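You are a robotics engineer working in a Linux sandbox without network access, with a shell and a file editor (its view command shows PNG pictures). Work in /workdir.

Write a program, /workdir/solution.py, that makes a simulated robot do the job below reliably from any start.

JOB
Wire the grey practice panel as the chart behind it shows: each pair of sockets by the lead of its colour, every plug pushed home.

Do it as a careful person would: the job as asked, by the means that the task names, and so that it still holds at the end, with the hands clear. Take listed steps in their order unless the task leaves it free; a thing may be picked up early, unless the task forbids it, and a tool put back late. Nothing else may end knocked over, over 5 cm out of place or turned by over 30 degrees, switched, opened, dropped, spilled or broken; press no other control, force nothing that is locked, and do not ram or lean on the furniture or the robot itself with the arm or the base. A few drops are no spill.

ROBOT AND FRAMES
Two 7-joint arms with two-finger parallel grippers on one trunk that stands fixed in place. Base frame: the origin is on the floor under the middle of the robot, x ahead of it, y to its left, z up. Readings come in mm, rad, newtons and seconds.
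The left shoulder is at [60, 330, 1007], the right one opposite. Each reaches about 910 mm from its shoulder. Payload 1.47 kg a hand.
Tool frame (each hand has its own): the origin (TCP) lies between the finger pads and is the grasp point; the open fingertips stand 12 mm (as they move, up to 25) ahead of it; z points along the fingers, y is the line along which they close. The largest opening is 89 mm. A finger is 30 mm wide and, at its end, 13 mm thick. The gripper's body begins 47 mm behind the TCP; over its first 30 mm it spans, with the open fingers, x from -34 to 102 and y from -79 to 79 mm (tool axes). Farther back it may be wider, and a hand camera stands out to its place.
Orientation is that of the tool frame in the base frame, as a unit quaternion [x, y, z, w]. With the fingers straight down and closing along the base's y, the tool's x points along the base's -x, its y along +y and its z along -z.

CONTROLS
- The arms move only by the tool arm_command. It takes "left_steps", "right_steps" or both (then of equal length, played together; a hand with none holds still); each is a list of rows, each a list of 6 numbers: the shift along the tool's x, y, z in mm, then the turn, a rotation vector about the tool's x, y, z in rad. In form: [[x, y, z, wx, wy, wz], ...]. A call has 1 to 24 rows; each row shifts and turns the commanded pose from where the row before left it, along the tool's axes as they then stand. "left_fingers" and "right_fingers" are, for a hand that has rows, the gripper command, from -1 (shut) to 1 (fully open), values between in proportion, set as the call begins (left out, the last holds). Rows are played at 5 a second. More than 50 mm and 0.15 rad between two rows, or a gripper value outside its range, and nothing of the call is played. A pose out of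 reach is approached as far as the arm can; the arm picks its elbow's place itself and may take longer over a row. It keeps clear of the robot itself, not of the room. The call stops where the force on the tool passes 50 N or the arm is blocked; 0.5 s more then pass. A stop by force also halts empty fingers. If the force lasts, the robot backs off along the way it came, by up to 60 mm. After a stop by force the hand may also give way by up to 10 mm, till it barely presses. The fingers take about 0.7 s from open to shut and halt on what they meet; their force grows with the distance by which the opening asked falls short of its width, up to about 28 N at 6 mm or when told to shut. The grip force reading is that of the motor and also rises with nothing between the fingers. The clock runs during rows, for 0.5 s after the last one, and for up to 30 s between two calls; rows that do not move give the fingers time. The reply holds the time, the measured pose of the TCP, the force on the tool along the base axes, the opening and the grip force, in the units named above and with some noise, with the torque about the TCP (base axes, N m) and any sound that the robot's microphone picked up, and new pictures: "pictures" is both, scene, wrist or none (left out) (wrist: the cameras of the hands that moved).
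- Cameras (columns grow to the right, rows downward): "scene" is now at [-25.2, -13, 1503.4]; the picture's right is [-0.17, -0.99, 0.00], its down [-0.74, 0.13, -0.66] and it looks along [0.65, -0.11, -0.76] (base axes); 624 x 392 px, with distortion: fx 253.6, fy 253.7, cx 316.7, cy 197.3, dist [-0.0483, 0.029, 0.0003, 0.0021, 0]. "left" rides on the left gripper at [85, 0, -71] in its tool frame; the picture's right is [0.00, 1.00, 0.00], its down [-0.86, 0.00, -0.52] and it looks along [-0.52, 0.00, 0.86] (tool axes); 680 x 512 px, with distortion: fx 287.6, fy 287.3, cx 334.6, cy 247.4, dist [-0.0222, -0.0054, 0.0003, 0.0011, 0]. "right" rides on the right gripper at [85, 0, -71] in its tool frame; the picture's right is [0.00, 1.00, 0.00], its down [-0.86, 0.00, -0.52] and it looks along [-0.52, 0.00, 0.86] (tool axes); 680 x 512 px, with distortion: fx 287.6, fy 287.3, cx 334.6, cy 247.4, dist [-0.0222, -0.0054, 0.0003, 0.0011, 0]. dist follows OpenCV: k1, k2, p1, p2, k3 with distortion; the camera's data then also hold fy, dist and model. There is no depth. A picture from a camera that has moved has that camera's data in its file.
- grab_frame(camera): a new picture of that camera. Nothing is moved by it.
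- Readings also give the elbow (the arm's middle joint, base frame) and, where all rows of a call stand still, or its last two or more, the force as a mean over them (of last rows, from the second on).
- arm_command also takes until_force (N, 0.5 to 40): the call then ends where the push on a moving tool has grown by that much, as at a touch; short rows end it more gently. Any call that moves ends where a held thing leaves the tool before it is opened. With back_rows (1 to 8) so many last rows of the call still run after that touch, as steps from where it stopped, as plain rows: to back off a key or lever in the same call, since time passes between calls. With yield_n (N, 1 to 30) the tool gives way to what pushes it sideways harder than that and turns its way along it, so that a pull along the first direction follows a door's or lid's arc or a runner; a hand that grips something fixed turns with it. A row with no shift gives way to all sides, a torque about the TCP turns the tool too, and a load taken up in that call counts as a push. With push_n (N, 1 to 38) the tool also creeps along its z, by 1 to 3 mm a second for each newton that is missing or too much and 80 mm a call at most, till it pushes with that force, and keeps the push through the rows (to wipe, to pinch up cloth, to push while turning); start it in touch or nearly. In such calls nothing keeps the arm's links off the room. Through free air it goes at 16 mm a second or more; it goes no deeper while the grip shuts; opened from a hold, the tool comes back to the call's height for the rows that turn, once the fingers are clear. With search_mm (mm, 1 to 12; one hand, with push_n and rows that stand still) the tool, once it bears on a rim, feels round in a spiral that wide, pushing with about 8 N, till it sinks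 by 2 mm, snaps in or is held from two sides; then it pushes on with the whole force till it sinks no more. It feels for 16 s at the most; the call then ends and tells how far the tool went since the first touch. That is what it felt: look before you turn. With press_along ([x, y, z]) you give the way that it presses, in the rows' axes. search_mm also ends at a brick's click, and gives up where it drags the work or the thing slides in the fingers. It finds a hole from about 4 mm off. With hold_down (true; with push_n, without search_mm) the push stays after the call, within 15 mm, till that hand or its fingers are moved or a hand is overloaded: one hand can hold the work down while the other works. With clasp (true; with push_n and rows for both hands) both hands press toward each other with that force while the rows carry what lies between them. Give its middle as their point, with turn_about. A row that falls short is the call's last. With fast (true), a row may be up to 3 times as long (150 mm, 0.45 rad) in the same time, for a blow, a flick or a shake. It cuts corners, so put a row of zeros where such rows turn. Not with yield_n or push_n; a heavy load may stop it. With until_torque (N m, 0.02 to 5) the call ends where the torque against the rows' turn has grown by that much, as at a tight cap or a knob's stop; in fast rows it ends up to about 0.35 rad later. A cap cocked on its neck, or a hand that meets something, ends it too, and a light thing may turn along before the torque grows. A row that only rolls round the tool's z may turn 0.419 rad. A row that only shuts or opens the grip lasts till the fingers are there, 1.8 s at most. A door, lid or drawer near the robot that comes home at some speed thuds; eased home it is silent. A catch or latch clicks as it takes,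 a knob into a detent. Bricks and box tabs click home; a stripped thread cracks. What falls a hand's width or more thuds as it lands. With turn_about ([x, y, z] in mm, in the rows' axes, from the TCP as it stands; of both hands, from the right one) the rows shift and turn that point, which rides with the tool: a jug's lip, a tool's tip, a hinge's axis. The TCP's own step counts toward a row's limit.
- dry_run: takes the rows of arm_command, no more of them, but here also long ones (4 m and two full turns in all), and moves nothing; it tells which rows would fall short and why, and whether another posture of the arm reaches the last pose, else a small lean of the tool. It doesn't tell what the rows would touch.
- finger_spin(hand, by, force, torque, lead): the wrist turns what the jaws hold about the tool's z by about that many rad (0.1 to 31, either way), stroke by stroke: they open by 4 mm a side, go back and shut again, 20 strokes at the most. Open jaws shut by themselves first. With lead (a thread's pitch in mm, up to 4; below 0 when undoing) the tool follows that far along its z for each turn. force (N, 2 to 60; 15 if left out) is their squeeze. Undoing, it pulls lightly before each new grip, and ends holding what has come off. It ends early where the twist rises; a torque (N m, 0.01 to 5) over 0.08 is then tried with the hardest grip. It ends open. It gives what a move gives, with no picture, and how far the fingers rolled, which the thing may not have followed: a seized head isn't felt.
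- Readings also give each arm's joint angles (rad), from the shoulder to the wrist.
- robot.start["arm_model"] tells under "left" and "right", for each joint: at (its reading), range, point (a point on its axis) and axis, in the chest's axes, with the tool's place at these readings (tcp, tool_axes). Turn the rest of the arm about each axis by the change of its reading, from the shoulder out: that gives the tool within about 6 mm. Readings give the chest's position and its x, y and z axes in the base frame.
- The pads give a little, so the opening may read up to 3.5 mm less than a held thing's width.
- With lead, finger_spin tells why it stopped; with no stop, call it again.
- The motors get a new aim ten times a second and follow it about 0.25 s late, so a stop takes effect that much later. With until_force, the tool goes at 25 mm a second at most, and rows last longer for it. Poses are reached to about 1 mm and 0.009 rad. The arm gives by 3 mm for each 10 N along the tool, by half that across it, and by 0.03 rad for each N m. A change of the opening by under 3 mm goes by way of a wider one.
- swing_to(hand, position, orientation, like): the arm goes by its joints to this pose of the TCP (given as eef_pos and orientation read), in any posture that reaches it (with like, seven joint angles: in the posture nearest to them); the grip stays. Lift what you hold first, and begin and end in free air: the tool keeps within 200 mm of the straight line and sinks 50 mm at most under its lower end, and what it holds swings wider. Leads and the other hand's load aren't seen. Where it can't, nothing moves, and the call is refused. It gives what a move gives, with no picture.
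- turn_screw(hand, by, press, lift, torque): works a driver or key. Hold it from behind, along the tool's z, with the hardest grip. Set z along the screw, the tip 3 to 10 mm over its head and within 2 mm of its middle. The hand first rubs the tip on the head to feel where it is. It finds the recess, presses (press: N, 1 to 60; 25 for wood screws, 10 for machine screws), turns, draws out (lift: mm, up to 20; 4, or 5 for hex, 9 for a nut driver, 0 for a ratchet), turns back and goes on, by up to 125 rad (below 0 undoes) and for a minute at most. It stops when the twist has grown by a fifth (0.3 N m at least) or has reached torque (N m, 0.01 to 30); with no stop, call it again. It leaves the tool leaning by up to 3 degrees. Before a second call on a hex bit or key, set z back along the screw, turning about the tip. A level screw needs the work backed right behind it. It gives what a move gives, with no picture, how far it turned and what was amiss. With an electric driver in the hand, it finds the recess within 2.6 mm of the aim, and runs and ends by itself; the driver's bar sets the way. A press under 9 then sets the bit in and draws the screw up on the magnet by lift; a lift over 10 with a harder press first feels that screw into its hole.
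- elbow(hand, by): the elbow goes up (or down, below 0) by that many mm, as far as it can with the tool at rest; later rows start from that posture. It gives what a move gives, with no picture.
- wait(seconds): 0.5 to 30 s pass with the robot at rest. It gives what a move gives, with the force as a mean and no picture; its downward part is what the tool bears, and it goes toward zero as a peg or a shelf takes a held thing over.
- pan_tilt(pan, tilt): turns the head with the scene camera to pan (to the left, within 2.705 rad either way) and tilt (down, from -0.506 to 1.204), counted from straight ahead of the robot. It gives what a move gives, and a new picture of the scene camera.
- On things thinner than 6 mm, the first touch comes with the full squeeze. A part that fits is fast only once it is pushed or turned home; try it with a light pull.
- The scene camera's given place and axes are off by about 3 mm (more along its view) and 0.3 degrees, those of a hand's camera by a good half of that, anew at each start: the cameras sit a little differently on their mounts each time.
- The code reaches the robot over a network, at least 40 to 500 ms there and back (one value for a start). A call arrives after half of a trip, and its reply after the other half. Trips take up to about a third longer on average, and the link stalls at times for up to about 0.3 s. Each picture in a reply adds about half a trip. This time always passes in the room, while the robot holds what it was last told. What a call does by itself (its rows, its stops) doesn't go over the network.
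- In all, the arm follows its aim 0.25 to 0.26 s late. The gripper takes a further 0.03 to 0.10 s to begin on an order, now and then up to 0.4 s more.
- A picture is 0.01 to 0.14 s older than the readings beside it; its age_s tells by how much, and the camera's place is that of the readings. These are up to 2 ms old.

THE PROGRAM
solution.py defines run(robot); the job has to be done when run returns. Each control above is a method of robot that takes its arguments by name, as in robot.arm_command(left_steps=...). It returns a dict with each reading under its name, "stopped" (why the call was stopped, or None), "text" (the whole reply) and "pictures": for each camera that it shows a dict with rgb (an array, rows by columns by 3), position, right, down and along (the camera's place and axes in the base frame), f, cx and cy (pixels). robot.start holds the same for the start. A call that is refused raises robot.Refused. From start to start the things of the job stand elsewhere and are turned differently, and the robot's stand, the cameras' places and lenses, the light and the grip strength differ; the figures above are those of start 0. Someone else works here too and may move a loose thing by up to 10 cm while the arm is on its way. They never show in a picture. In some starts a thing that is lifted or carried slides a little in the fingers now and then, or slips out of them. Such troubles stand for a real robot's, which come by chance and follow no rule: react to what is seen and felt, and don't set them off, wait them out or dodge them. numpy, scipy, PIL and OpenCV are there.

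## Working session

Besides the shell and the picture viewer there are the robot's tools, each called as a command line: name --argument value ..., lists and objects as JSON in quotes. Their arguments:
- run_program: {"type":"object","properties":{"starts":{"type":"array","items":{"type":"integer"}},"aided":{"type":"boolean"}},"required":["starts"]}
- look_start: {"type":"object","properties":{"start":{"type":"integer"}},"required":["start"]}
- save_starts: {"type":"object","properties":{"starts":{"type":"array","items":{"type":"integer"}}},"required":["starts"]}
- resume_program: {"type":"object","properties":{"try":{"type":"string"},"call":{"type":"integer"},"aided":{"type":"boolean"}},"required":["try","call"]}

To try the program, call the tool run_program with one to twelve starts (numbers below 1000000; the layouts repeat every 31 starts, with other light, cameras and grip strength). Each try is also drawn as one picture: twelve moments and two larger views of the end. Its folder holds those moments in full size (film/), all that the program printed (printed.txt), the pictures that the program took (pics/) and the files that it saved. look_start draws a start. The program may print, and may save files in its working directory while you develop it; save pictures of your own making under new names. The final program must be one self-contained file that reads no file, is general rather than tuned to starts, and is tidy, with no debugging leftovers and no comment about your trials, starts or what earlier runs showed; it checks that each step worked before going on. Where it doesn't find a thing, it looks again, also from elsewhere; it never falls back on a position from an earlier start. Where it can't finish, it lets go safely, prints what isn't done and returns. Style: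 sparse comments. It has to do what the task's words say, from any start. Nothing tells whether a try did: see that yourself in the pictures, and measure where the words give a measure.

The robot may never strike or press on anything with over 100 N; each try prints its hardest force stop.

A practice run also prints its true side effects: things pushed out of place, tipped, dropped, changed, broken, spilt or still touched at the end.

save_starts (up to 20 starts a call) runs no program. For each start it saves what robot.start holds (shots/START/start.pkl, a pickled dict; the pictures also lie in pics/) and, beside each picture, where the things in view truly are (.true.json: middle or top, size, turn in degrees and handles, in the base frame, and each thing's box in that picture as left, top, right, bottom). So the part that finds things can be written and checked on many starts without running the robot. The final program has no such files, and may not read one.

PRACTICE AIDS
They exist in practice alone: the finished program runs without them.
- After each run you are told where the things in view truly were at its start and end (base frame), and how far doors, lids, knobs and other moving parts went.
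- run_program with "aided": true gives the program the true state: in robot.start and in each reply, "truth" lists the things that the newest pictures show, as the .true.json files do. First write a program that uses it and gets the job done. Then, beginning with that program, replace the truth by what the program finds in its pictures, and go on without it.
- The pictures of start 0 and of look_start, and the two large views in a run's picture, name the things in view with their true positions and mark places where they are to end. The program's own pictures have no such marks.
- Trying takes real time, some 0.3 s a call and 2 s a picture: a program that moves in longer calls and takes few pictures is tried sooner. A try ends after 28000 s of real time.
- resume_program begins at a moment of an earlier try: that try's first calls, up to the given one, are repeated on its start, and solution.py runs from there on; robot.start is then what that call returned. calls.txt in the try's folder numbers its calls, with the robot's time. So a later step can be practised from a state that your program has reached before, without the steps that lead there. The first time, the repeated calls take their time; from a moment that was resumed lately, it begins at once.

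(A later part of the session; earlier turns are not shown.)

```bash
cd /workdir && cat p1_vis.py
```

```text
"""Wires the practice panel as the chart behind it shows."""
import itertools

import cv2
import numpy as np
from scipy.optimize import least_squares
from scipy.spatial import cKDTree
from scipy.spatial.transform import Rotation

# Lengths are in mm and angles in degrees.
HUES = {'red': (-20, 11), 'orange': (11, 40), 'yellow': (40, 80),
        'green': (90, 170), 'blue': (195, 260)}
COLOURS = list(HUES)
UP = np.array([0., 0., 1.])

TABLE = 740.
PITCH = 66.
ROWS = ((0., 30.), (65., 96.))      # each row's set-back and socket height
STEPS = (66., 134.)
HALF_WIDTH, DEPTH = 180., 130.
DISC = 9.5
SOCKETS = [(row, col) for row in (0, 1) for col in range(5)]

BARREL, FRONT, REAR, TAIL, PIN = 6.5, 13., -19., -29., 29.      # along the plug, from its middle
CABLE = 1.75


def unit(v):
    return v / np.maximum(np.linalg.norm(v, axis=-1, keepdims=True), 1e-9)


def direction(heading, tilt=0.):
    a, b = np.broadcast_arrays(np.radians(heading), np.radians(tilt))
    return np.stack([np.cos(a) * np.cos(b), np.sin(a) * np.cos(b), np.sin(b)], -1)


def heading_of(v):
    return np.degrees(np.arctan2(v[..., 1], v[..., 0]))


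def wrap(angle):
    return (angle + 180) % 360 - 180


def grid(*axes):
    return np.stack(np.meshgrid(*axes, indexing='ij'), -1).reshape(-1, len(axes))


def bilinear(image, uv):
    h, w = image.shape
    u, v = np.clip(uv[..., 0], 0, w - 1.001), np.clip(uv[..., 1], 0, h - 1.001)
    i, j = v.astype(int), u.astype(int)
    a, b = v - i, u - j
    return ((image[i, j] * (1 - b) + image[i, j + 1] * b) * (1 - a)
            + (image[i + 1, j] * (1 - b) + image[i + 1, j + 1] * b) * a)


def grown(mask, radius):
    shape = cv2.getStructuringElement(cv2.MORPH_ELLIPSE, (2 * radius + 1,) * 2)
    return cv2.dilate(mask.astype(np.uint8), shape) > 0


def depth_inside(mask):
    return cv2.distanceTransform(mask.astype(np.uint8), cv2.DIST_L2, cv2.DIST_MASK_PRECISE)


class View:
    """A hand camera's picture, with its pixels sorted by lead colour."""

    def __init__(self, picture, tcp, axes, opening, mount=np.zeros(6)):
        self.given = (np.array(picture['position'], float),
                      np.array([picture['right'], picture['down'], picture['along']], float))
        self.focal = np.array([picture['f'], picture.get('fy', picture['f'])])
        self.middle = np.array([picture['cx'], picture['cy']])
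        self.dist = np.array(picture.get('dist', np.zeros(5)), float)
        self.tcp, self.tool = tcp, axes
        self.origin, self.axes = self.mounted(mount)
        rgb = np.asarray(picture['rgb'], np.float32)
        self.hidden = self.gripper_mask(rgb.shape[:2], opening)
        self.sort_colours(rgb)
        self.fields = {}

    def mounted(self, mount):
        """The camera's place and axes, given its mount's shift and turn in the tool frame."""
        turn = Rotation.from_rotvec(self.tool @ mount[3:], degrees=True).as_matrix()
        return self.given[0] + self.tool @ mount[:3], self.given[1] @ turn.T

    def gripper_mask(self, shape, opening):
        pad = grid((-15, 15), (0, 7), (-20, 25))
        finger = grid((-7, 7), (2, 14), (-20, 7))
        links = np.r_[grid((-8, 8), (4, 19), (-14, -12)), grid((-8, 8), (0, 32), (-40, -36))]
        mask = np.zeros(shape, np.uint8)
        for part, side in itertools.product((pad, finger, links), (-1, 1)):
            corners = ((part + [0, opening / 2, 0]) * [1, side, 1]) @ self.tool.T + self.tcp
            hull = cv2.convexHull(self.project(corners)[0].round().astype(np.int32))
            cv2.fillConvexPoly(mask, hull, 1)
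        mask[int(self.middle[1] + .7 * self.focal[1]):] = 1
        mask[[0, -1]] = mask[:, [0, -1]] = 1
        return grown(mask, 3)

    def sort_colours(self, rgb):
        lit = rgb[~self.hidden & (rgb.min(2) > 25) & (rgb.max(2) < 245)]
        rgb = cv2.GaussianBlur(rgb, (0, 0), .6) / np.median(lit / lit[:, 1:2], 0)
        hue, sat, value = cv2.split(cv2.cvtColor(rgb, cv2.COLOR_RGB2HSV))
        hue = np.where(hue > 330, hue - 360, hue)
        chroma = sat * value
        self.grey = rgb.mean(2)
        self.label = np.full(hue.shape, -1, np.int8)
        for k, (low, high) in enumerate(HUES.values()):
            own = (hue >= low) & (hue < high) & (sat > .22) & (chroma > 9)
            peak = cv2.dilate(np.where(own, sat, 0), np.ones((5, 5), np.uint8))
            own &= (peak > (.33 if COLOURS[k] == 'green' else .45)) & (sat > .55 * peak)
            _, blobs, stats, _ = cv2.connectedComponentsWithStats(own.astype(np.uint8))
            self.label[own & (stats[blobs, cv2.CC_STAT_AREA] >= 12)] = k
        self.coloured = grown(self.label >= 0, 1)

    def project(self, points):
        q = (points - self.origin) @ self.axes.T
        depth = np.maximum(q[..., 2], 1.)
        x, y = np.clip(q[..., 0] / depth, -1.6, 1.6), np.clip(q[..., 1] / depth, -1.6, 1.6)
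        k1, k2, p1, p2, k3 = self.dist
        r = x * x + y * y
        bent = np.stack([x * k + 2 * p1 * x * y + p2 * (r + 2 * x * x),
                         y * k + p1 * (r + 2 * y * y) + 2 * p2 * x * y], -1)
        return bent * self.focal + self.middle, depth

    def rays(self, uv):
        lens = np.diag([*self.focal, 1.])
        lens[:2, 2] = self.middle
        if not len(uv):
            return np.zeros((0, 3))
        flat = cv2.undistortPoints(np.array(uv, float).reshape(-1, 1, 2), lens, self.dist)
        return unit(np.c_[flat.reshape(-1, 2), np.ones(len(flat))] @ self.axes)

    def on_table(self, mask):
        """The pixels of a mask, and where their sight lines meet the table."""
        pixels = np.nonzero(mask)
        rays = self.rays(np.c_[pixels[1], pixels[0]])
        return pixels, self.origin + rays * (TABLE - self.origin[2]) / np.minimum(rays[:, 2:], -1e-3)

    def hide_tapes(self, tapes):
        yellowish = np.isin(self.label, [COLOURS.index('yellow'), COLOURS.index('orange')])
        (rows, cols), spots = self.on_table(yellowish)
        for point, normal in tapes:
            on_tape = np.abs((spots - point) @ normal) < 7.5
            self.hidden[rows[on_tape], cols[on_tape]] = True
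            self.label[rows[on_tape], cols[on_tape]] = -1

    def pixel(self, uv):
        h, w = self.label.shape
        return (np.clip(uv[..., 1] + .5, 0, h - 1).astype(int),
                np.clip(uv[..., 0] + .5, 0, w - 1).astype(int))

    def field(self, k):
        """Signed distance to a colour's outline (inside positive), and where it cannot be told."""
        if k not in self.fields:
            own = self.label == k
            signed = np.where(own, depth_inside(own) - .5, .5 - depth_inside(~own))
            unsure = self.hidden | grown((self.label >= 0) & ~own, 1)
            self.fields[k] = signed, unsure
        return self.fields[k]


class Panel:
    """The panel's pose; its own axes run into the sockets, to the left and up from its front foot."""

    def __init__(self, x, y, z, heading):
        self.origin = np.array([x, y, z], float)
        self.heading = heading
        self.axes = np.array([direction(heading), direction(heading + 90), UP])

    def world(self, points):
        return np.asarray(points, float) @ self.axes + self.origin

    def local(self, points):
        return (points - self.origin) @ self.axes.T

    def socket(self, socket):
        row, col = socket
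        return self.world([ROWS[row][0], PITCH * (2 - col), ROWS[row][1]])

    def floor(self, points, margin=0.):
        """Height of the table or the panel under the points."""
        q = self.local(points)
        over = (np.abs(q[..., 1]) < HALF_WIDTH + margin) & (q[..., 0] < DEPTH + margin)
        height = np.where(q[..., 0] > ROWS[1][0] - margin, STEPS[1],
                          np.where(q[..., 0] > -margin, STEPS[0], 0))
        return TABLE + height * over


def disc_contrast(view, centres, heading):
    """How much each place looks like a dark socket on a light face."""
    angle = np.radians(np.arange(0, 360, 30))[:, None]
    ring = np.cos(angle) * direction(heading + 90) + np.sin(angle) * UP
    shades, known = [], True
    for radius in (DISC - 2.2, DISC + 3):
        pixel = view.pixel(view.project(centres[:, None] + radius * ring)[0])
        shades.append(view.grey[pixel])
        known = known & ~view.hidden[pixel] & ~view.coloured[pixel]
    contrast = (shades[1] - shades[0]) / (shades[1] + shades[0] + 8)
    return np.where(known, np.clip(contrast, -.3, .3) - .12, 0).sum(1) / (12 * .18)


def search_panel(views, xs, ys, headings):
    """The best of all poses on a grid, by the sockets that they would explain."""
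    step = xs[1] - xs[0]
    pad = int(2.4 * PITCH / step)
    wide_x = xs[0] + step * np.arange(-pad // 2, len(xs) + pad)
    wide_y = ys[0] + step * np.arange(-pad, len(ys) + pad)
    maps = []
    for _, height in ROWS:
        centres = grid(wide_x, wide_y, [TABLE + height])
        score = sum(np.maximum(disc_contrast(view, centres, np.mean(headings)), 0) for view in views)
        maps.append(score.reshape(len(wide_x), len(wide_y)) / len(views))
    best = (0, None)
    for heading in headings:
        total = 0
        for socket in SOCKETS:
            x, y, _ = Panel(xs[0], ys[0], 0, heading).socket(socket)
            i, j = round((x - wide_x[0]) / step), round((y - wide_y[0]) / step)
            total = total + maps[socket[0]][i:i + len(xs), j:j + len(ys)]
        i, j = np.unravel_index(total.argmax(), total.shape)
        if total[i, j] > best[0]:
            best = (total[i, j], Panel(xs[i], ys[j], TABLE, heading))
    return best


def socket_rims(view, panel):
    """Sight lines to the sockets' rims, in camera axes, and the rims' middles in panel axes."""
    radii = np.linspace(DISC - 2.6, DISC + 3.4, 13)
    angle = np.radians(np.arange(0, 360, 15))[:, None]
    spokes = np.c_[0 * angle, np.cos(angle), np.sin(angle)]
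    seats = panel.local(np.array([panel.socket(socket) for socket in SOCKETS]))
    uv = view.project(panel.world(seats[:, None, None] + spokes[:, None] * radii[:, None]))[0]
    shade = bilinear(view.grey, uv)
    dark, light = shade[..., :2].min(-1), shade[..., -2:].mean(-1)
    good = ~(view.hidden | view.coloured)[view.pixel(uv)].any(-1) & (light > 1.5 * dark + 4)
    share = np.clip((light[..., None] - shade) / np.maximum(light - dark, 1)[..., None], 0, 1)
    edge = radii[0] - .25 + .5 * share.sum(-1)
    rims = panel.world(seats[:, None] + spokes * edge[..., None])[good]
    return (rims - view.origin) @ view.axes.T, seats[np.nonzero(good)[0]]


def rim_misfit(origin, axes, panel, lines, seats, radius):
    eye = panel.local(origin) - seats
    ray = lines @ axes @ panel.axes.T
    return np.linalg.norm(eye - ray * (eye[:, :1] / ray[:, :1]), axis=1) - radius


def fit_panel(views, panel, lift=4.):
    """Refines a pose on the sockets' rims; also tells how many rim points agree with it."""
    prior = pose = np.r_[panel.origin[:2], TABLE, panel.heading, DISC]
    for _ in range(3):
        rims = [socket_rims(view, Panel(*pose[:4])) for view in views]

        def misfit(p):
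            return np.concatenate([rim_misfit(view.origin, view.axes, Panel(*p[:4]), *rim, p[4])
                                   for view, rim in zip(views, rims)]
                                  + [(p - prior) * [.1, .1, lift, .2, 2]])

        fit = least_squares(misfit, pose, loss='soft_l1', f_scale=.4)
        pose = fit.x
    return Panel(*pose[:4]), int((np.abs(fit.fun[:-5]) < 1).sum())


def fit_mount(views, panel):
    """How a camera really sits on its hand, from views of the panel at different hand turns."""
    rims = [socket_rims(view, fit_panel([view], panel, lift=.3)[0]) for view in views]

    def misfit(p):
        trial = Panel(*p[:4])
        return np.concatenate([rim_misfit(*view.mounted(p[5:]), trial, *rim, p[4])
                               for view, rim in zip(views, rims)]
                              + [p[5:8] / 1.5, p[8:] / .15, [10 * (p[2] - TABLE)]])

    start = np.r_[panel.origin, panel.heading, DISC, np.zeros(6)]
    fit = least_squares(misfit, least_squares(misfit, start).x, loss='soft_l1', f_scale=.4)
    return fit.x[5:], Panel(*fit.x[:4]), float(np.median(np.abs(fit.fun)))


def read_chart(view):
    """Each colour's lower and upper socket, from the chart's two rows of five dots."""
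    dots, colours = [], []
    for k in range(len(COLOURS)):
        inside = depth_inside((view.label == k) & ~view.hidden)
        cores = (inside >= 2.2) & (inside > .75 * cv2.dilate(inside, np.ones((9, 9), np.uint8)))
        _, _, stats, middles = cv2.connectedComponentsWithStats(cores.astype(np.uint8))
        small = middles[1:][stats[1:, cv2.CC_STAT_AREA] < 80]
        dots += list(small)
        colours += [k] * len(small)
    if len(dots) < 10:
        return None
    rays, colours = view.rays(dots), np.array(colours)
    flat = rays[:, 1:] / rays[:, :1]
    tree, rows = cKDTree(flat), []
    for a, b in itertools.permutations(range(len(flat)), 2):
        span = flat[a] - flat[b]
        if .25 < span[0] < 1.6 and abs(span[1]) < .15 * span[0]:
            off, row = tree.query(np.linspace(flat[a], flat[b], 5))
            if off.max() < .035 * span[0] and len(set(colours[row])) == 5:
                rows.append((off.max() / span[0], row))
    rows.sort(key=lambda found: found[0])
    for (_, lower), (_, upper) in itertools.permutations(rows, 2):
        rise = flat[upper] - flat[lower]
        width = flat[lower[0], 0] - flat[lower[4], 0]
        if (rise[:, 1] > .12 * width).all() and (np.abs(rise[:, 0]) < .15 * width).all():
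            return {k: ((0, list(colours[lower]).index(k)), (1, list(colours[upper]).index(k)))
                    for k in range(len(COLOURS))}
    return None


def find_tapes(views, panel):
    """The yellow lines on the table left and right of the panel, each as a point and its outward normal."""
    spots = np.concatenate([view.on_table(view.label == COLOURS.index('yellow'))[1] for view in views])
    local, tapes = panel.local(spots), []
    for side in (-1, 1):
        near = (np.abs(local[:, 1] - side * 330) < 170) & (np.abs(local[:, 0] + 50) < 220)
        best = (70, None)
        for heading in np.arange(-8, 8.1, .4):
            normal = direction(heading + 90)
            cells = np.unique(np.c_[spots[near] @ normal // 4, local[near, 0] // 4], axis=0)
            places, counts = np.unique(cells[:, 0], return_counts=True)
            counts = np.convolve(counts, [.5, 1, .5])[1:-1] if len(counts) else counts
            if len(counts) and counts.max() > best[0]:
                across = spots[near] @ normal
                on_line = np.abs(across - 4 * places[counts.argmax()] - 2) < 8
                best = (counts.max(), (normal * across[on_line].mean(), side * normal))
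        if best[1]:
            tapes.append(best[1])
    return tapes


def outline_samples():
    """Rows of: place along the plug, across it, round its rim, past its end; distance from its outline."""
    rows = [(s, 0, 0, 0, 3) for s in (9, 0, -9, -17)] + [(-34, 0, 0, 0, CABLE), (FRONT, 0, BARREL, 6, -3)]
    rows += [(REAR, side * 7.5, -2, -5, -3) for side in (-1, 1)]
    for off in (-1.2, 1.2):
        for side in (-1, 1):
            rows += [(s, side * (BARREL + off), 0, 0, -off) for s in (11, 4, -3, -10, -17)]
            rows.append((-27, side * (3 + off), 0, 0, -off))
        rows += [(FRONT, b, np.sqrt(BARREL ** 2 - b ** 2), off, -off) for b in (-3.5, 0, 3.5)]
    return np.array(rows, float).T


OUTLINE = outline_samples()


def outline_misfit(view, k, centre, axis, count=None):
    """Misfit of plugs' outlines to a colour's outline, and which of the samples can be judged."""
    along, across, rim, past, expected = OUTLINE[:, :count]
    sight = unit(centre - view.origin)
    side = unit(np.cross(axis, sight))
    ahead = np.cross(sight, side)
    facing = np.abs((axis * sight).sum(-1, keepdims=True))
    length = np.sqrt(1 - np.minimum(facing ** 2, 1))
    round_rim = np.cross(axis, side)
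    round_rim = round_rim * np.sign((round_rim * ahead).sum(-1, keepdims=True))
    basis = np.stack([axis, side, round_rim, ahead], -2)
    uv, depth = view.project(centre[..., None, :] + OUTLINE[:4, :count].T @ basis)

    # Seen from its end, the barrel covers some of what is behind it.
    cap = facing * np.sqrt(np.maximum(BARREL ** 2 - across ** 2, 0))
    covered = np.minimum(BARREL - np.abs(across), (along - REAR) * length + rim * facing + past + cap)
    expected = np.where(along <= REAR, np.clip(covered, expected, 3), expected)

    signed, unsure = view.field(k)
    distance = np.clip((bilinear(signed, uv) - .1) * depth / view.focal[0], -3, 3)
    return (distance - expected) * np.minimum(280 / depth, 1), ~unsure[view.pixel(uv)]


def outline_score(views, k, centre, axis, count=None, slack=2.5):
    """From 1 for a plug that fits every outline down to -1; unseen parts count for little."""
    total = weight = 0
    for view in views:
        misfit, known = outline_misfit(view, k, centre, axis, count)
        total = total + (known * (1 - 2 * np.minimum(misfit ** 2 / slack, 1))).sum(-1)
        weight = weight + (.25 + .75 * known).sum(-1)
    return total / weight


class Plug:
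    def __init__(self, colour, centre, axis, score=0.):
        self.colour, self.centre, self.axis, self.score = colour, centre, axis, score
        self.heading = float(heading_of(axis))
        self.tilt = float(np.degrees(np.arcsin(axis[2])))

    def merit(self):
        return self.score - .004 * abs(self.tilt)

    def at(self, along):
        return self.centre + np.multiply.outer(along, self.axis)

    def distance(self, points, back=TAIL):
        along = np.clip((points - self.centre) @ self.axis, back, FRONT)
        return np.linalg.norm(points - self.at(along), axis=-1)

    def refitted(self, views, hold=(.05,) * 5):
        """The pose that best fits the views; hold weighs moves ahead, aside and up, then turn and tilt."""
        left = direction(self.heading + 90)
        frame = np.array([self.axis, left, np.cross(self.axis, left)])

        def pose(p):
            return self.centre + p[..., :3] @ frame, unit(self.axis + p[..., 3:] @ frame[1:] / 20)

        def misfit(p):
            parts = [np.multiply(*outline_misfit(view, self.colour, *pose(p))) for view in views]
            return np.concatenate(parts, -1)

        p, stiffness = np.zeros(5), np.diag(np.square(hold))
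        for _ in range(15):
            here, *near = misfit(p + np.r_[np.zeros((1, 5)), .3 * np.eye(5), -.3 * np.eye(5)])
            slopes = np.clip((np.array(near[:5]) - near[5:]) / .6, -2.5, 2.5)
            weighted = slopes / (1 + (here / .9) ** 2)
            step = np.linalg.solve(weighted @ slopes.T + stiffness + .2 * np.eye(5),
                                   weighted @ here + stiffness @ p)
            p = p - np.clip(step, -2, 2)
            if np.abs(step).max() < .03:
                break
        centre, axis = pose(p)
        return Plug(self.colour, centre, axis, float(outline_score(views, self.colour, centre, axis)))


def behind_panel(view, panel, points):
    on_the_way = points + np.array([12, 25, 45, 70, 100])[:, None, None] * unit(view.origin - points)
    return (on_the_way[..., 2] < panel.floor(on_the_way, -3)).any(0)


def ridge(view, k):
    """Pixels on the middle lines of a colour's patches, with the patches' half widths."""
    inside = cv2.GaussianBlur(np.maximum(view.field(k)[0], 0), (0, 0), .8)
    found = []
    for axis in (0, 1):
        before, after = np.roll(inside, 1, axis), np.roll(inside, -1, axis)
        bend = 2 * inside - before - after
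        rows, cols = np.nonzero((inside >= before) & (inside > after) & (bend > .15)
                                & (view.label == k) & ~view.hidden)
        uv = np.c_[cols, rows].astype(float)
        uv[:, 1 - axis] += ((after - before) / 2)[rows, cols] / bend[rows, cols]
        found.append(np.c_[uv, inside[rows, cols]][(rows + cols) % 2 == 0])
    found = np.concatenate(found)
    return found[:, :2], found[:, 2]


def trace_lead(views, panel, k, within):
    """Points on a lead's middle line that the views agree on, and its radius at each."""
    heights = np.arange(TABLE + 1, TABLE + 150, 1.)
    points, radii = [np.zeros((0, 3))], [np.zeros(0)]
    for view in views:
        uv, half = ridge(view, k)
        rays = view.rays(uv)
        rays, half = rays[rays[:, 2] < -.2], half[rays[:, 2] < -.2]
        trial = view.origin + rays[:, None] * ((heights - view.origin[2]) / rays[:, 2:])[..., None]
        radius = half[:, None] * ((trial - view.origin) @ view.axes[2]) / view.focal[0]
        allowed = (heights > panel.floor(trial)) & within(trial) & (radius < 11)
        score, matches = -.008 * (trial[..., 2] - TABLE), 0
        for other in views:
            if other is not view:
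                uv, depth = other.project(trial)
                signed, unsure = other.field(k)
                inside = bilinear(signed, uv)
                known = ~unsure[other.pixel(uv)]
                low = allowed & known & (heights < TABLE + 20) & (inside < -.5)
                known[low] = ~behind_panel(other, panel, trial[low])
                allowed &= ~known | (inside > -.8)
                matches = matches + known
                score = score + known * (1 + np.minimum(inside * depth / other.focal[0], radius + 1))
        score = np.where(allowed & (matches > 0), score, -9)
        rows = np.nonzero(score.max(1, initial=-9) > 0)[0]
        best = score[rows].argmax(1)
        points.append(trial[rows, best])
        radii.append(radius[rows, best])
    points, radii = np.concatenate(points), np.concatenate(radii)
    if len(points) < 12:
        return points[:0], radii[:0]
    apart, near = cKDTree(points).query(points, 12)
    close = (apart < 5)[..., None]
    keep = close.sum((1, 2)) >= 4
    return ((points[near] * close).sum(1) / close.sum(1))[keep], radii[keep]


def plug_near(views, panel, k, seed):
    """The plug that best explains the outlines about a point; one lying flat is the likelier."""
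    views = [view for view in views if not behind_panel(view, panel, seed[None])[0]]
    if len(views) < 2:
        return None
    turns = grid(np.arange(0, 360, 12.), [-70, -45, -25, -10, 0, 10, 25, 45, 70], np.arange(-15, 10, 4.))
    axes = direction(turns[:, 0], turns[:, 1])
    centres = seed - turns[:, 2:] * axes
    rough = outline_score(views, k, centres, axes, count=8, slack=12)
    fits = []
    for group in (turns[:, 1] == 0, turns[:, 1] != 0):
        likely = np.argsort(-rough - 9 * group)[:60]
        best = likely[outline_score(views, k, centres[likely], axes[likely], slack=8).argmax()]
        hold = (.05, .05, .05, .05, 1.5 if turns[best, 1] == 0 else .05)
        fits.append(Plug(k, centres[best], axes[best]).refitted(views, hold))
        if fits[0].score > .8:
            break
    return max(fits, key=Plug.merit)


def find_plugs(views, panel, k, points, radii, count):
    """Up to count plugs of a colour, tried wherever its lead is as thick as a plug."""
    rank = np.where(radii > 3.4, 9 - np.abs(radii - BARREL), 0)
    plugs = []
    for _ in range(8):
        if not rank.any():
            break
        seed = points[rank.argmax()]
        rank[np.linalg.norm(points - seed, axis=1) < 12] = 0
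        plug = plug_near(views, panel, k, seed)
        if plug and plug.merit() > .35 and plug.centre[2] > TABLE + 3:
            plugs.append(plug)
            if plug.merit() > .6:
                rank[plug.distance(points) < 11] = 0
    distinct = []
    for plug in sorted(plugs, key=Plug.merit, reverse=True):
        if all(other.distance(plug.centre) > 9 for other in distinct):
            distinct.append(plug)
    return distinct[:count]
```

```bash
cd /workdir && cat p2_arm.py p3_plan.py
```

```text
SHOULDERS = {'left': np.array([60., 330.]), 'right': np.array([60., -330.])}
SHUT, OPEN = 0., 20.


def tool_axes(yaw, pitch=0.):
    """Fingers down and the camera behind them, then pitched forward and turned by yaw."""
    return Rotation.from_euler('ZY', [yaw, 180 - pitch], degrees=True).as_matrix()


class Pose:
    def __init__(self, point, yaw=0., pitch=0.):
        self.point, self.yaw, self.pitch = np.array(point, float), float(yaw), float(pitch)

    def shifted(self, shift):
        return Pose(self.point + shift, self.yaw, self.pitch)

    def at_height(self, z):
        return Pose([*self.point[:2], z], self.yaw, self.pitch)


class Hand:
    """One arm. Its yaw is counted without wrapping, as the wrist can turn more than half a turn."""

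    def __init__(self, robot, side, readings):
        self.robot, self.side, self.readings = robot, side, readings
        self.outward = 1 if side == 'left' else -1
        self.mount = np.zeros(6)
        self.yaw = 0.

    def read(self, name):
        return self.readings[f'{self.side}_{name}']

    @property
    def axes(self):
        return Rotation.from_quat(self.read('orientation')).as_matrix()

    @property
    def pose(self):
        _, across, along = self.axes.T
        yaw = self.yaw + wrap(heading_of(across) - 90 - self.yaw)
        return Pose(self.read('eef_pos'), yaw, np.degrees(np.arctan2(along @ direction(yaw), -along[2])))

    def rows(self, path, step, turn):
        last, axes, rows = self.pose, self.axes, []
        for goal in path:
            change = np.array([goal.yaw - last.yaw, goal.pitch - last.pitch])
            shift = goal.point - last.point
            count = int(np.ceil(max(np.linalg.norm(shift) / step, np.linalg.norm(change) / turn, .1)))
            for i in range(1, count + 1):
                new = tool_axes(*(change * i / count + [last.yaw, last.pitch]))
                rows.append([*(shift / count @ axes), *Rotation.from_matrix(axes.T @ new).as_rotvec()])
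                axes = new
            last = goal
        return np.array(rows).reshape(-1, 6)

    def play(self, rows, opening=None, **options):
        for first in range(0, len(rows), 24):
            order = {f'{self.side}_steps': np.asarray(rows[first:first + 24], float).tolist()}
            if opening is not None:
                order[f'{self.side}_fingers'] = opening / 44.5 - 1
            reply = self.robot.arm_command(**order, **options)
            self.readings.update(reply)
            self.yaw = self.pose.yaw
            if reply['stopped']:
                break
        return reply

    def move(self, *path, step=40., rest=1, opening=None, **options):
        """Follows the path; tells whether it got through without a stop."""
        rows = np.r_[self.rows(path, step, 6.5), np.zeros((rest, 6))]
        reply = self.play(rows, opening, **options)
        dev.moved(self, path[-1], reply, options)  #D
        return not reply['stopped']

    def settle(self, goal, within=1., **options):
        """Takes out what is left of the way to a pose."""
        for _ in range(3):
            turn = Rotation.from_matrix(self.axes.T @ tool_axes(goal.yaw, goal.pitch)).magnitude()
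            if np.linalg.norm(self.pose.point - goal.point) < within and turn < .015:
                break
            if not self.move(goal, step=10, rest=0, **options):
                return False
        return np.linalg.norm(self.pose.point - goal.point) < within + 1.5

    def grip(self, opening):
        self.play(np.zeros((3, 6)), opening)
        return self.read('grip_width')

    def reaches(self, *path):
        answer = self.robot.dry_run(**{f'{self.side}_steps': self.rows(path, 1000, 45).tolist()})
        dev.note('dry', self.side, answer['text'][:150])  #D
        return 'fall short' not in answer['text']

    def distance(self, point):
        return float(np.linalg.norm(point[:2] - SHOULDERS[self.side]))

    def yaw_for(self, point, heading):
        """The heading as a yaw on the side to which the wrist is free to turn."""
        bearing = heading_of(point[..., :2] - SHOULDERS[self.side])
        return bearing + self.outward * ((self.outward * (heading - bearing) + 32) % 360 - 32)

    def pulled_in(self, pose, reach=640.):
        """The pose, brought sideways toward the shoulder if it is too far from it."""
        ahead = pose.point[0] - SHOULDERS[self.side][0]
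        room = np.sqrt(max(reach ** 2 - ahead ** 2, 0))
        middle = SHOULDERS[self.side][1]
        return pose.shifted([0, np.clip(pose.point[1], middle - room, middle + room) - pose.point[1], 0])

    def look(self):
        reply = self.robot.grab_frame(camera=self.side)
        dev.pic()  #D
        return View(reply['pictures'][self.side], self.pose.point, self.axes,
                    max(self.read('grip_width'), 0), self.mount)

    def look_from(self, pose, opening=SHUT):
        self.move(pose, rest=3, opening=opening)
        return self.look()

    def rise(self, z=TABLE + 200):
        if self.pose.point[2] < z - 10:
            self.move(self.pose.at_height(z), step=25, rest=0)

    def park(self):
        home = Pose([330, 400 * self.outward, TABLE + 290])
        if np.linalg.norm(self.pose.point - home.point) > 25:
            self.rise()
            self.move(home, rest=0)


HOME = 13.                  # a plug's middle stands so far before the face when it is home
BACK, REACH = 8.5, 19.5     # the TCP's place behind and above a held plug's middle
TIP, PAD_HALF, PAD = 25., 15., 7.
CARRY = TABLE + 118


class Bench:
    """The work place: the table before the panel as first seen, between its tapes."""

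    def __init__(self, panel, tapes):
        self.front, self.tapes, self.margin = panel, tapes, 15.

    def beyond(self, points):
        sides = [(points - point) @ normal for point, normal in self.tapes]
        return np.max(sides + [np.abs(self.front.local(points)[..., 1]) - 400], 0)


class Scene:
    """What a set of views shows of the leads."""

    def __init__(self, views, panel, bench, wiring, snapped):
        self.views, self.panel, self.bench, self.wiring = views, panel, bench, wiring
        self.seated, self.loose, self.leads = {}, {}, {}
        for k, sockets in wiring.items():
            points, radii = trace_lead(views, panel, k, self.possible)
            self.leads[k], missing = points, 2
            for socket in sockets:
                plug = self.plug_in(socket, k, socket in snapped)
                if plug:
                    self.seated[socket], missing = plug, missing - 1
                    radii = radii * (plug.distance(points) > 9)
            self.loose[k] = find_plugs(views, panel, k, points, radii, missing) if missing else []
        self.plugs = [*self.seated.values(), *itertools.chain(*self.loose.values())]

    def possible(self, points):
        x, y, z = np.moveaxis(self.panel.local(points), -1, 0)
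        ceiling = np.where(np.abs(y) < HALF_WIDTH + 25, np.clip(125 + .45 * x, 40, 150), 35)
        return (z < ceiling) & (x > -340) & (x < DEPTH + 40) & (self.bench.beyond(points) < self.bench.margin)

    def plug_in(self, socket, k, expected):
        """The plug of this colour in a socket, if there is one."""
        ahead = self.panel.axes[0]
        centres = self.panel.socket(socket) - np.outer(HOME + np.arange(-2, 15), ahead)
        scores = outline_score(self.views, k, centres, np.tile(ahead, (len(centres), 1)), slack=5)
        plug = Plug(k, centres[scores.argmax()], ahead).refitted(self.views, (.05, .7, .7, .7, .7))
        if plug.score > .4 and np.abs(self.panel.axes @ (plug.centre - centres[0]))[1:].max() < 4:
            return plug
        plug, shown = Plug(k, centres[2], ahead), []
        for view in self.views:
            pixel = view.pixel(view.project(plug.at(np.linspace(REAR, FRONT - 4, 8)))[0])
            shown += list((view.label[pixel] == k)[~view.field(k)[1][pixel]])
        return plug if expected and (len(shown) < 5 or np.mean(shown) > .6) else None

    def gap(self, socket):
        return (self.panel.socket(socket) - self.seated[socket].centre) @ self.panel.axes[0] - HOME

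    def others(self, k):
        return np.concatenate([points for colour, points in self.leads.items() if colour != k])

    def barrels(self, but=None):
        spines = [plug.at(np.arange(REAR - 3, FRONT, 4)) for plug in self.plugs if plug is not but]
        return np.concatenate(spines + [np.zeros((0, 3))])

    def pins(self, but=None):
        spines = [plug.at(np.arange(FRONT + 3, PIN, 2)) for plug in self.plugs if plug is not but]
        return np.concatenate(spines + [np.zeros((0, 3))])


def frame_of(pose):
    return np.array([direction(pose.yaw), direction(pose.yaw + 90), UP])


def about(pose, points):
    """The points near a pose as ahead of it, left of it, and their heights."""
    q = (points - pose.point * [1, 1, 0]) @ frame_of(pose).T
    return q[(np.abs(q[:, 0] + 30) < 140) & (np.abs(q[:, 1]) < 80)]


def crowding(points, places, half):
    """From 0 to 1, how far points reach into an upright shaft standing on each place."""
    places = np.atleast_2d(places)
    inside = (half - np.abs(points[:, :2] - places[:, None, :2])).min(-1, initial=99)
    reach = np.clip(np.minimum(inside, points[:, 2] - places[:, None, 2]) / 3.5, 0, 1)
    return np.sort(np.c_[reach, np.zeros((len(places), 3))], 1)[:, -3:].mean(1)


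def fouls_panel(panel, pose, shifts):
    """Whether the gripper would meet the panel or its upper plugs, at each shift from a pose."""
    axes = tool_axes(pose.yaw, pose.pitch)
    fingers = np.r_[grid((-15, 0, 15), (-17, 0, 17), [TIP]), grid((-9, 9), (-27, 27), [0])]
    body = grid(np.linspace(-34, 102, 6), np.linspace(-58, 58, 5), [-47])
    fingers, body = ((part @ axes.T + pose.point) + shifts[:, None] for part in (fingers, body))
    x, y, z = np.moveaxis(panel.local(body), -1, 0)
    upper_plugs = (x > ROWS[1][0] - 45) & (np.abs(y) < 2 * PITCH + 10) & (z < ROWS[1][1] + 9)
    return ((fingers[..., 2] < panel.floor(fingers, 3) - .5).any(1)
            | (upper_plugs | (body[..., 2] < panel.floor(body, 3) + 2)).any(1))


class Grip:
    """Where the fingers close on a lead, and the way in and out past the other cables."""

    def __init__(self, scene, k, target, heading, tilt=0., plug=None):
        self.colour, self.target, self.plug = k, target, plug
        panel, own = scene.panel, scene.leads[k]
        line = plug or Plug(k, target, direction(heading, tilt))
        own = own[line.distance(own, -45) > 9] if plug else own[np.linalg.norm(own - target, axis=1) > 24]
        soft = np.r_[scene.others(k), own, scene.pins(plug)]
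        self.pose = Pose(target, heading, np.clip(tilt, -25, 25))
        half = np.array([PAD_HALF + 3, OPEN / 2 + PAD + 1.5])

        # The fingertips stop just above the table, or above a cable that lies flat under them.
        lying = crowding(about(self.pose, soft[soft[:, 2] < TABLE + 4.5]), [0, 0, 0], half - 1)[0] > .5
        lowest = panel.floor(target) + (4 if lying else 1 if plug else .3)
        along = tool_axes(heading, self.pose.pitch)[:, 2]
        clearance = -TIP * along[2] + PAD_HALF * abs(np.sin(np.radians(self.pose.pitch)))
        self.pose = self.pose.shifted(-along * max(REACH, (lowest + clearance - target[2]) / -along[2]))
        tips = self.pose.point[2] - clearance

        soft, own = about(self.pose, soft[soft[:, 2] >= TABLE + 4.5]), about(self.pose, own)
        hard = about(self.pose, scene.barrels(plug)) + [0, 0, 5]
        low, high = max(tips, TABLE + 5), max(tips, line.at([REAR, FRONT])[:, 2].max() + BARREL + 2.5)
        entries = np.array([[0, 0, tips]])
        if plug:
            entries = np.r_[entries, grid(np.arange(-120, 50, 4), [0], [low]),
                            grid(np.arange(-60, 61, 6), np.arange(-42, 43, 6), [high])]
        shifts = np.c_[entries[:, :2], entries[:, 2] - tips] @ frame_of(self.pose)
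        length = np.linalg.norm(entries[:, :2], axis=1)
        cost = crowding(soft, entries - [0, 0, 2.5], half) + 9 * fouls_panel(panel, self.pose, shifts)
        cost += .1 * (length > 0) + .003 * length + .1 * (entries[:, 0] > 0) + .1 * (entries[:, 2] > low)
        for level in np.unique(entries[:, 2]):
            cost[entries[:, 2] == level] += crowding(soft[soft[:, 2] < level + 1.5], [0, 0, tips - 2.5], half)
        swept = [entries * [share, share, 1] for share in np.linspace(0, 1, 5)]
        cost += 1.5 * np.max([crowding(hard, places, half + 2.5) for places in swept], 0)
        cost += .6 * np.max([crowding(own, places, half) for places in swept], 0)
        best = cost.argmin()
        self.cost = (cost[best] + 1.5 * crowding(hard, [0, 0, tips], half + 2.5)[0] + .15 * lying
                     + 9 * fouls_panel(panel, self.pose, np.zeros((1, 3)))[0])
        self.entry = self.pose.shifted(shifts[best])
        self.over = self.pose.shifted(shifts[best, 2] * UP)

        # Before it is lifted, the plug is drawn back from under what hangs over its front.
        draws = np.arange(0, 45, 5.) * (entries[best, 0] <= 0)
        fronts = np.c_[entries[best, 0] + 26 - draws, 0 * draws + entries[best, 1], 0 * draws + target[2]]
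        draw = draws[(crowding(soft, fronts, np.array([18, 11])) + .005 * draws).argmin()]
        self.exit = self.entry.shifted(UP - draw * direction(heading))

    def turn_to(self, yaw):
        self.pose.yaw = self.entry.yaw = self.over.yaw = self.exit.yaw = yaw
        return self


def grip_on(scene, plug):
    if abs(plug.tilt) < 4 and plug.centre[2] < TABLE + BARREL + 2:
        centre, tilt = np.r_[plug.centre[:2], TABLE + BARREL], 0.
    else:
        centre, tilt = plug.centre, plug.tilt
    target = centre - BACK * direction(plug.heading, tilt)
    return Grip(scene, plug.colour, target, plug.heading, tilt, plug)


def cable_grips(scene, k, plug):
    """Pinches on the cable near a loose plug or, if none is seen, far from the seated one."""
    points = scene.leads[k]
    seated = [scene.seated[socket] for socket in scene.wiring[k] if socket in scene.seated]
    if len(points) < 30:
        return []
    if plug:
        rank = np.abs(np.linalg.norm(points - plug.at(TAIL), axis=1) - 25)
    else:
        rank = np.linalg.norm(points - (seated[0].centre if seated else scene.panel.origin), axis=1)
        rank = rank.max() - rank
    for other in seated + scene.loose[k]:
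        rank[other.distance(points) < (45 if other in seated else 19)] = np.inf
    grips = []
    while rank.min() < 130 and len(grips) < 10:
        i = rank.argmin()
        apart = np.linalg.norm(points - points[i], axis=1)
        near = points[apart < 13]
        _, spread, axes = np.linalg.svd(near - near.mean(0), full_matrices=False)
        if len(near) > 12 and spread[1] < .3 * spread[0] and abs(axes[0, 2]) < .6:
            grips.append(Grip(scene, k, near.mean(0), float(heading_of(axes[0]))))
            grips[-1].cost += .004 * rank[i]
        rank[apart < 14] = np.inf
    return grips


def free_spot(scene, k, hands, socket, yaw=None):
    """Where to lay a plug down: in the clear, in the hands' reach, and within its lead's length."""
    front = scene.bench.front
    turns = np.arange(-60, 61, 30) + front.heading if yaw is None else [yaw]
    trials = grid(np.arange(-190, -70, 12.), np.arange(-300, 301, 12.), turns)
    spots, axes = front.world(trials * [1, 1, 0]) * [1, 1, 0] + TABLE * UP, direction(trials[:, 2])
    spines = spots[:, None] + np.linspace(-30, 36, 6)[:, None] * axes[:, None]
    room = cKDTree(np.r_[scene.others(k), scene.barrels(), [UP]][:, :2]).query(spines[..., :2])[0].min(1)
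    cost = 2 * np.clip(1 - room / 36, 0, 1) + 9 * (scene.bench.beyond(spines).max(1) > -20)
    cost += 9 * (scene.panel.floor(spines, 30) > TABLE).any(1) + .002 * np.abs(trials[:, 0] + 160)
    cost += .003 * np.abs(wrap(trials[:, 2] - front.heading))
    cost += .001 * np.linalg.norm(spots - scene.panel.socket(socket), axis=1)
    for hand in hands:
        cost += .05 * np.maximum(np.linalg.norm(spots[:, :2] - SHOULDERS[hand.side], axis=1) - 680, 0)
    for end in scene.wiring[k]:
        if end in scene.seated:
            cost += .03 * np.maximum(np.linalg.norm(spots - 20 * axes - scene.seated[end].at(TAIL), axis=1) - 190, 0)
    cost += 9 * np.abs(hands[0].yaw_for(spots, trials[:, 2]) - trials[:, 2]) / 360 * (yaw is None)
    return Pose(spots[cost.argmin()], trials[cost.argmin(), 2])


def way_to_socket(scene, k, near):
    """The shift aside at which a held plug comes down clear of the cables before its socket."""
    soft = about(near, scene.others(k))
    sides = np.arange(-36, 37, 4.)
    tips = near.point[2] - TIP
    cost = (crowding(soft, np.c_[0 * sides, sides, 0 * sides + tips], np.array([20, 17]))
            + crowding(soft, np.c_[0 * sides + 28, sides, 0 * sides + tips], np.array([16, 10]))
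            + .1 * (sides != 0) + .006 * np.abs(sides))
    return sides[cost.argmin()] * direction(near.yaw + 90)


def disturbance(scene, k):
    """How much wiring this lead next would cover or sweep over the other loose plugs."""
    panel = scene.panel
    lower, upper = (panel.local(panel.socket(socket))[1] for socket in scene.wiring[k])
    own = np.mean([panel.local(plug.centre)[1] for plug in scene.loose[k]] or [lower])
    cost = 0.
    for plug in itertools.chain(*(plugs for colour, plugs in scene.loose.items() if colour != k)):
        x, y, _ = panel.local(plug.centre)
        cost += .2 * (x > -170 and min(lower, upper) - 15 < y < max(lower, upper) + 15)
        cost += .1 * (min(lower, own) < y < max(lower, own))
    return cost
```

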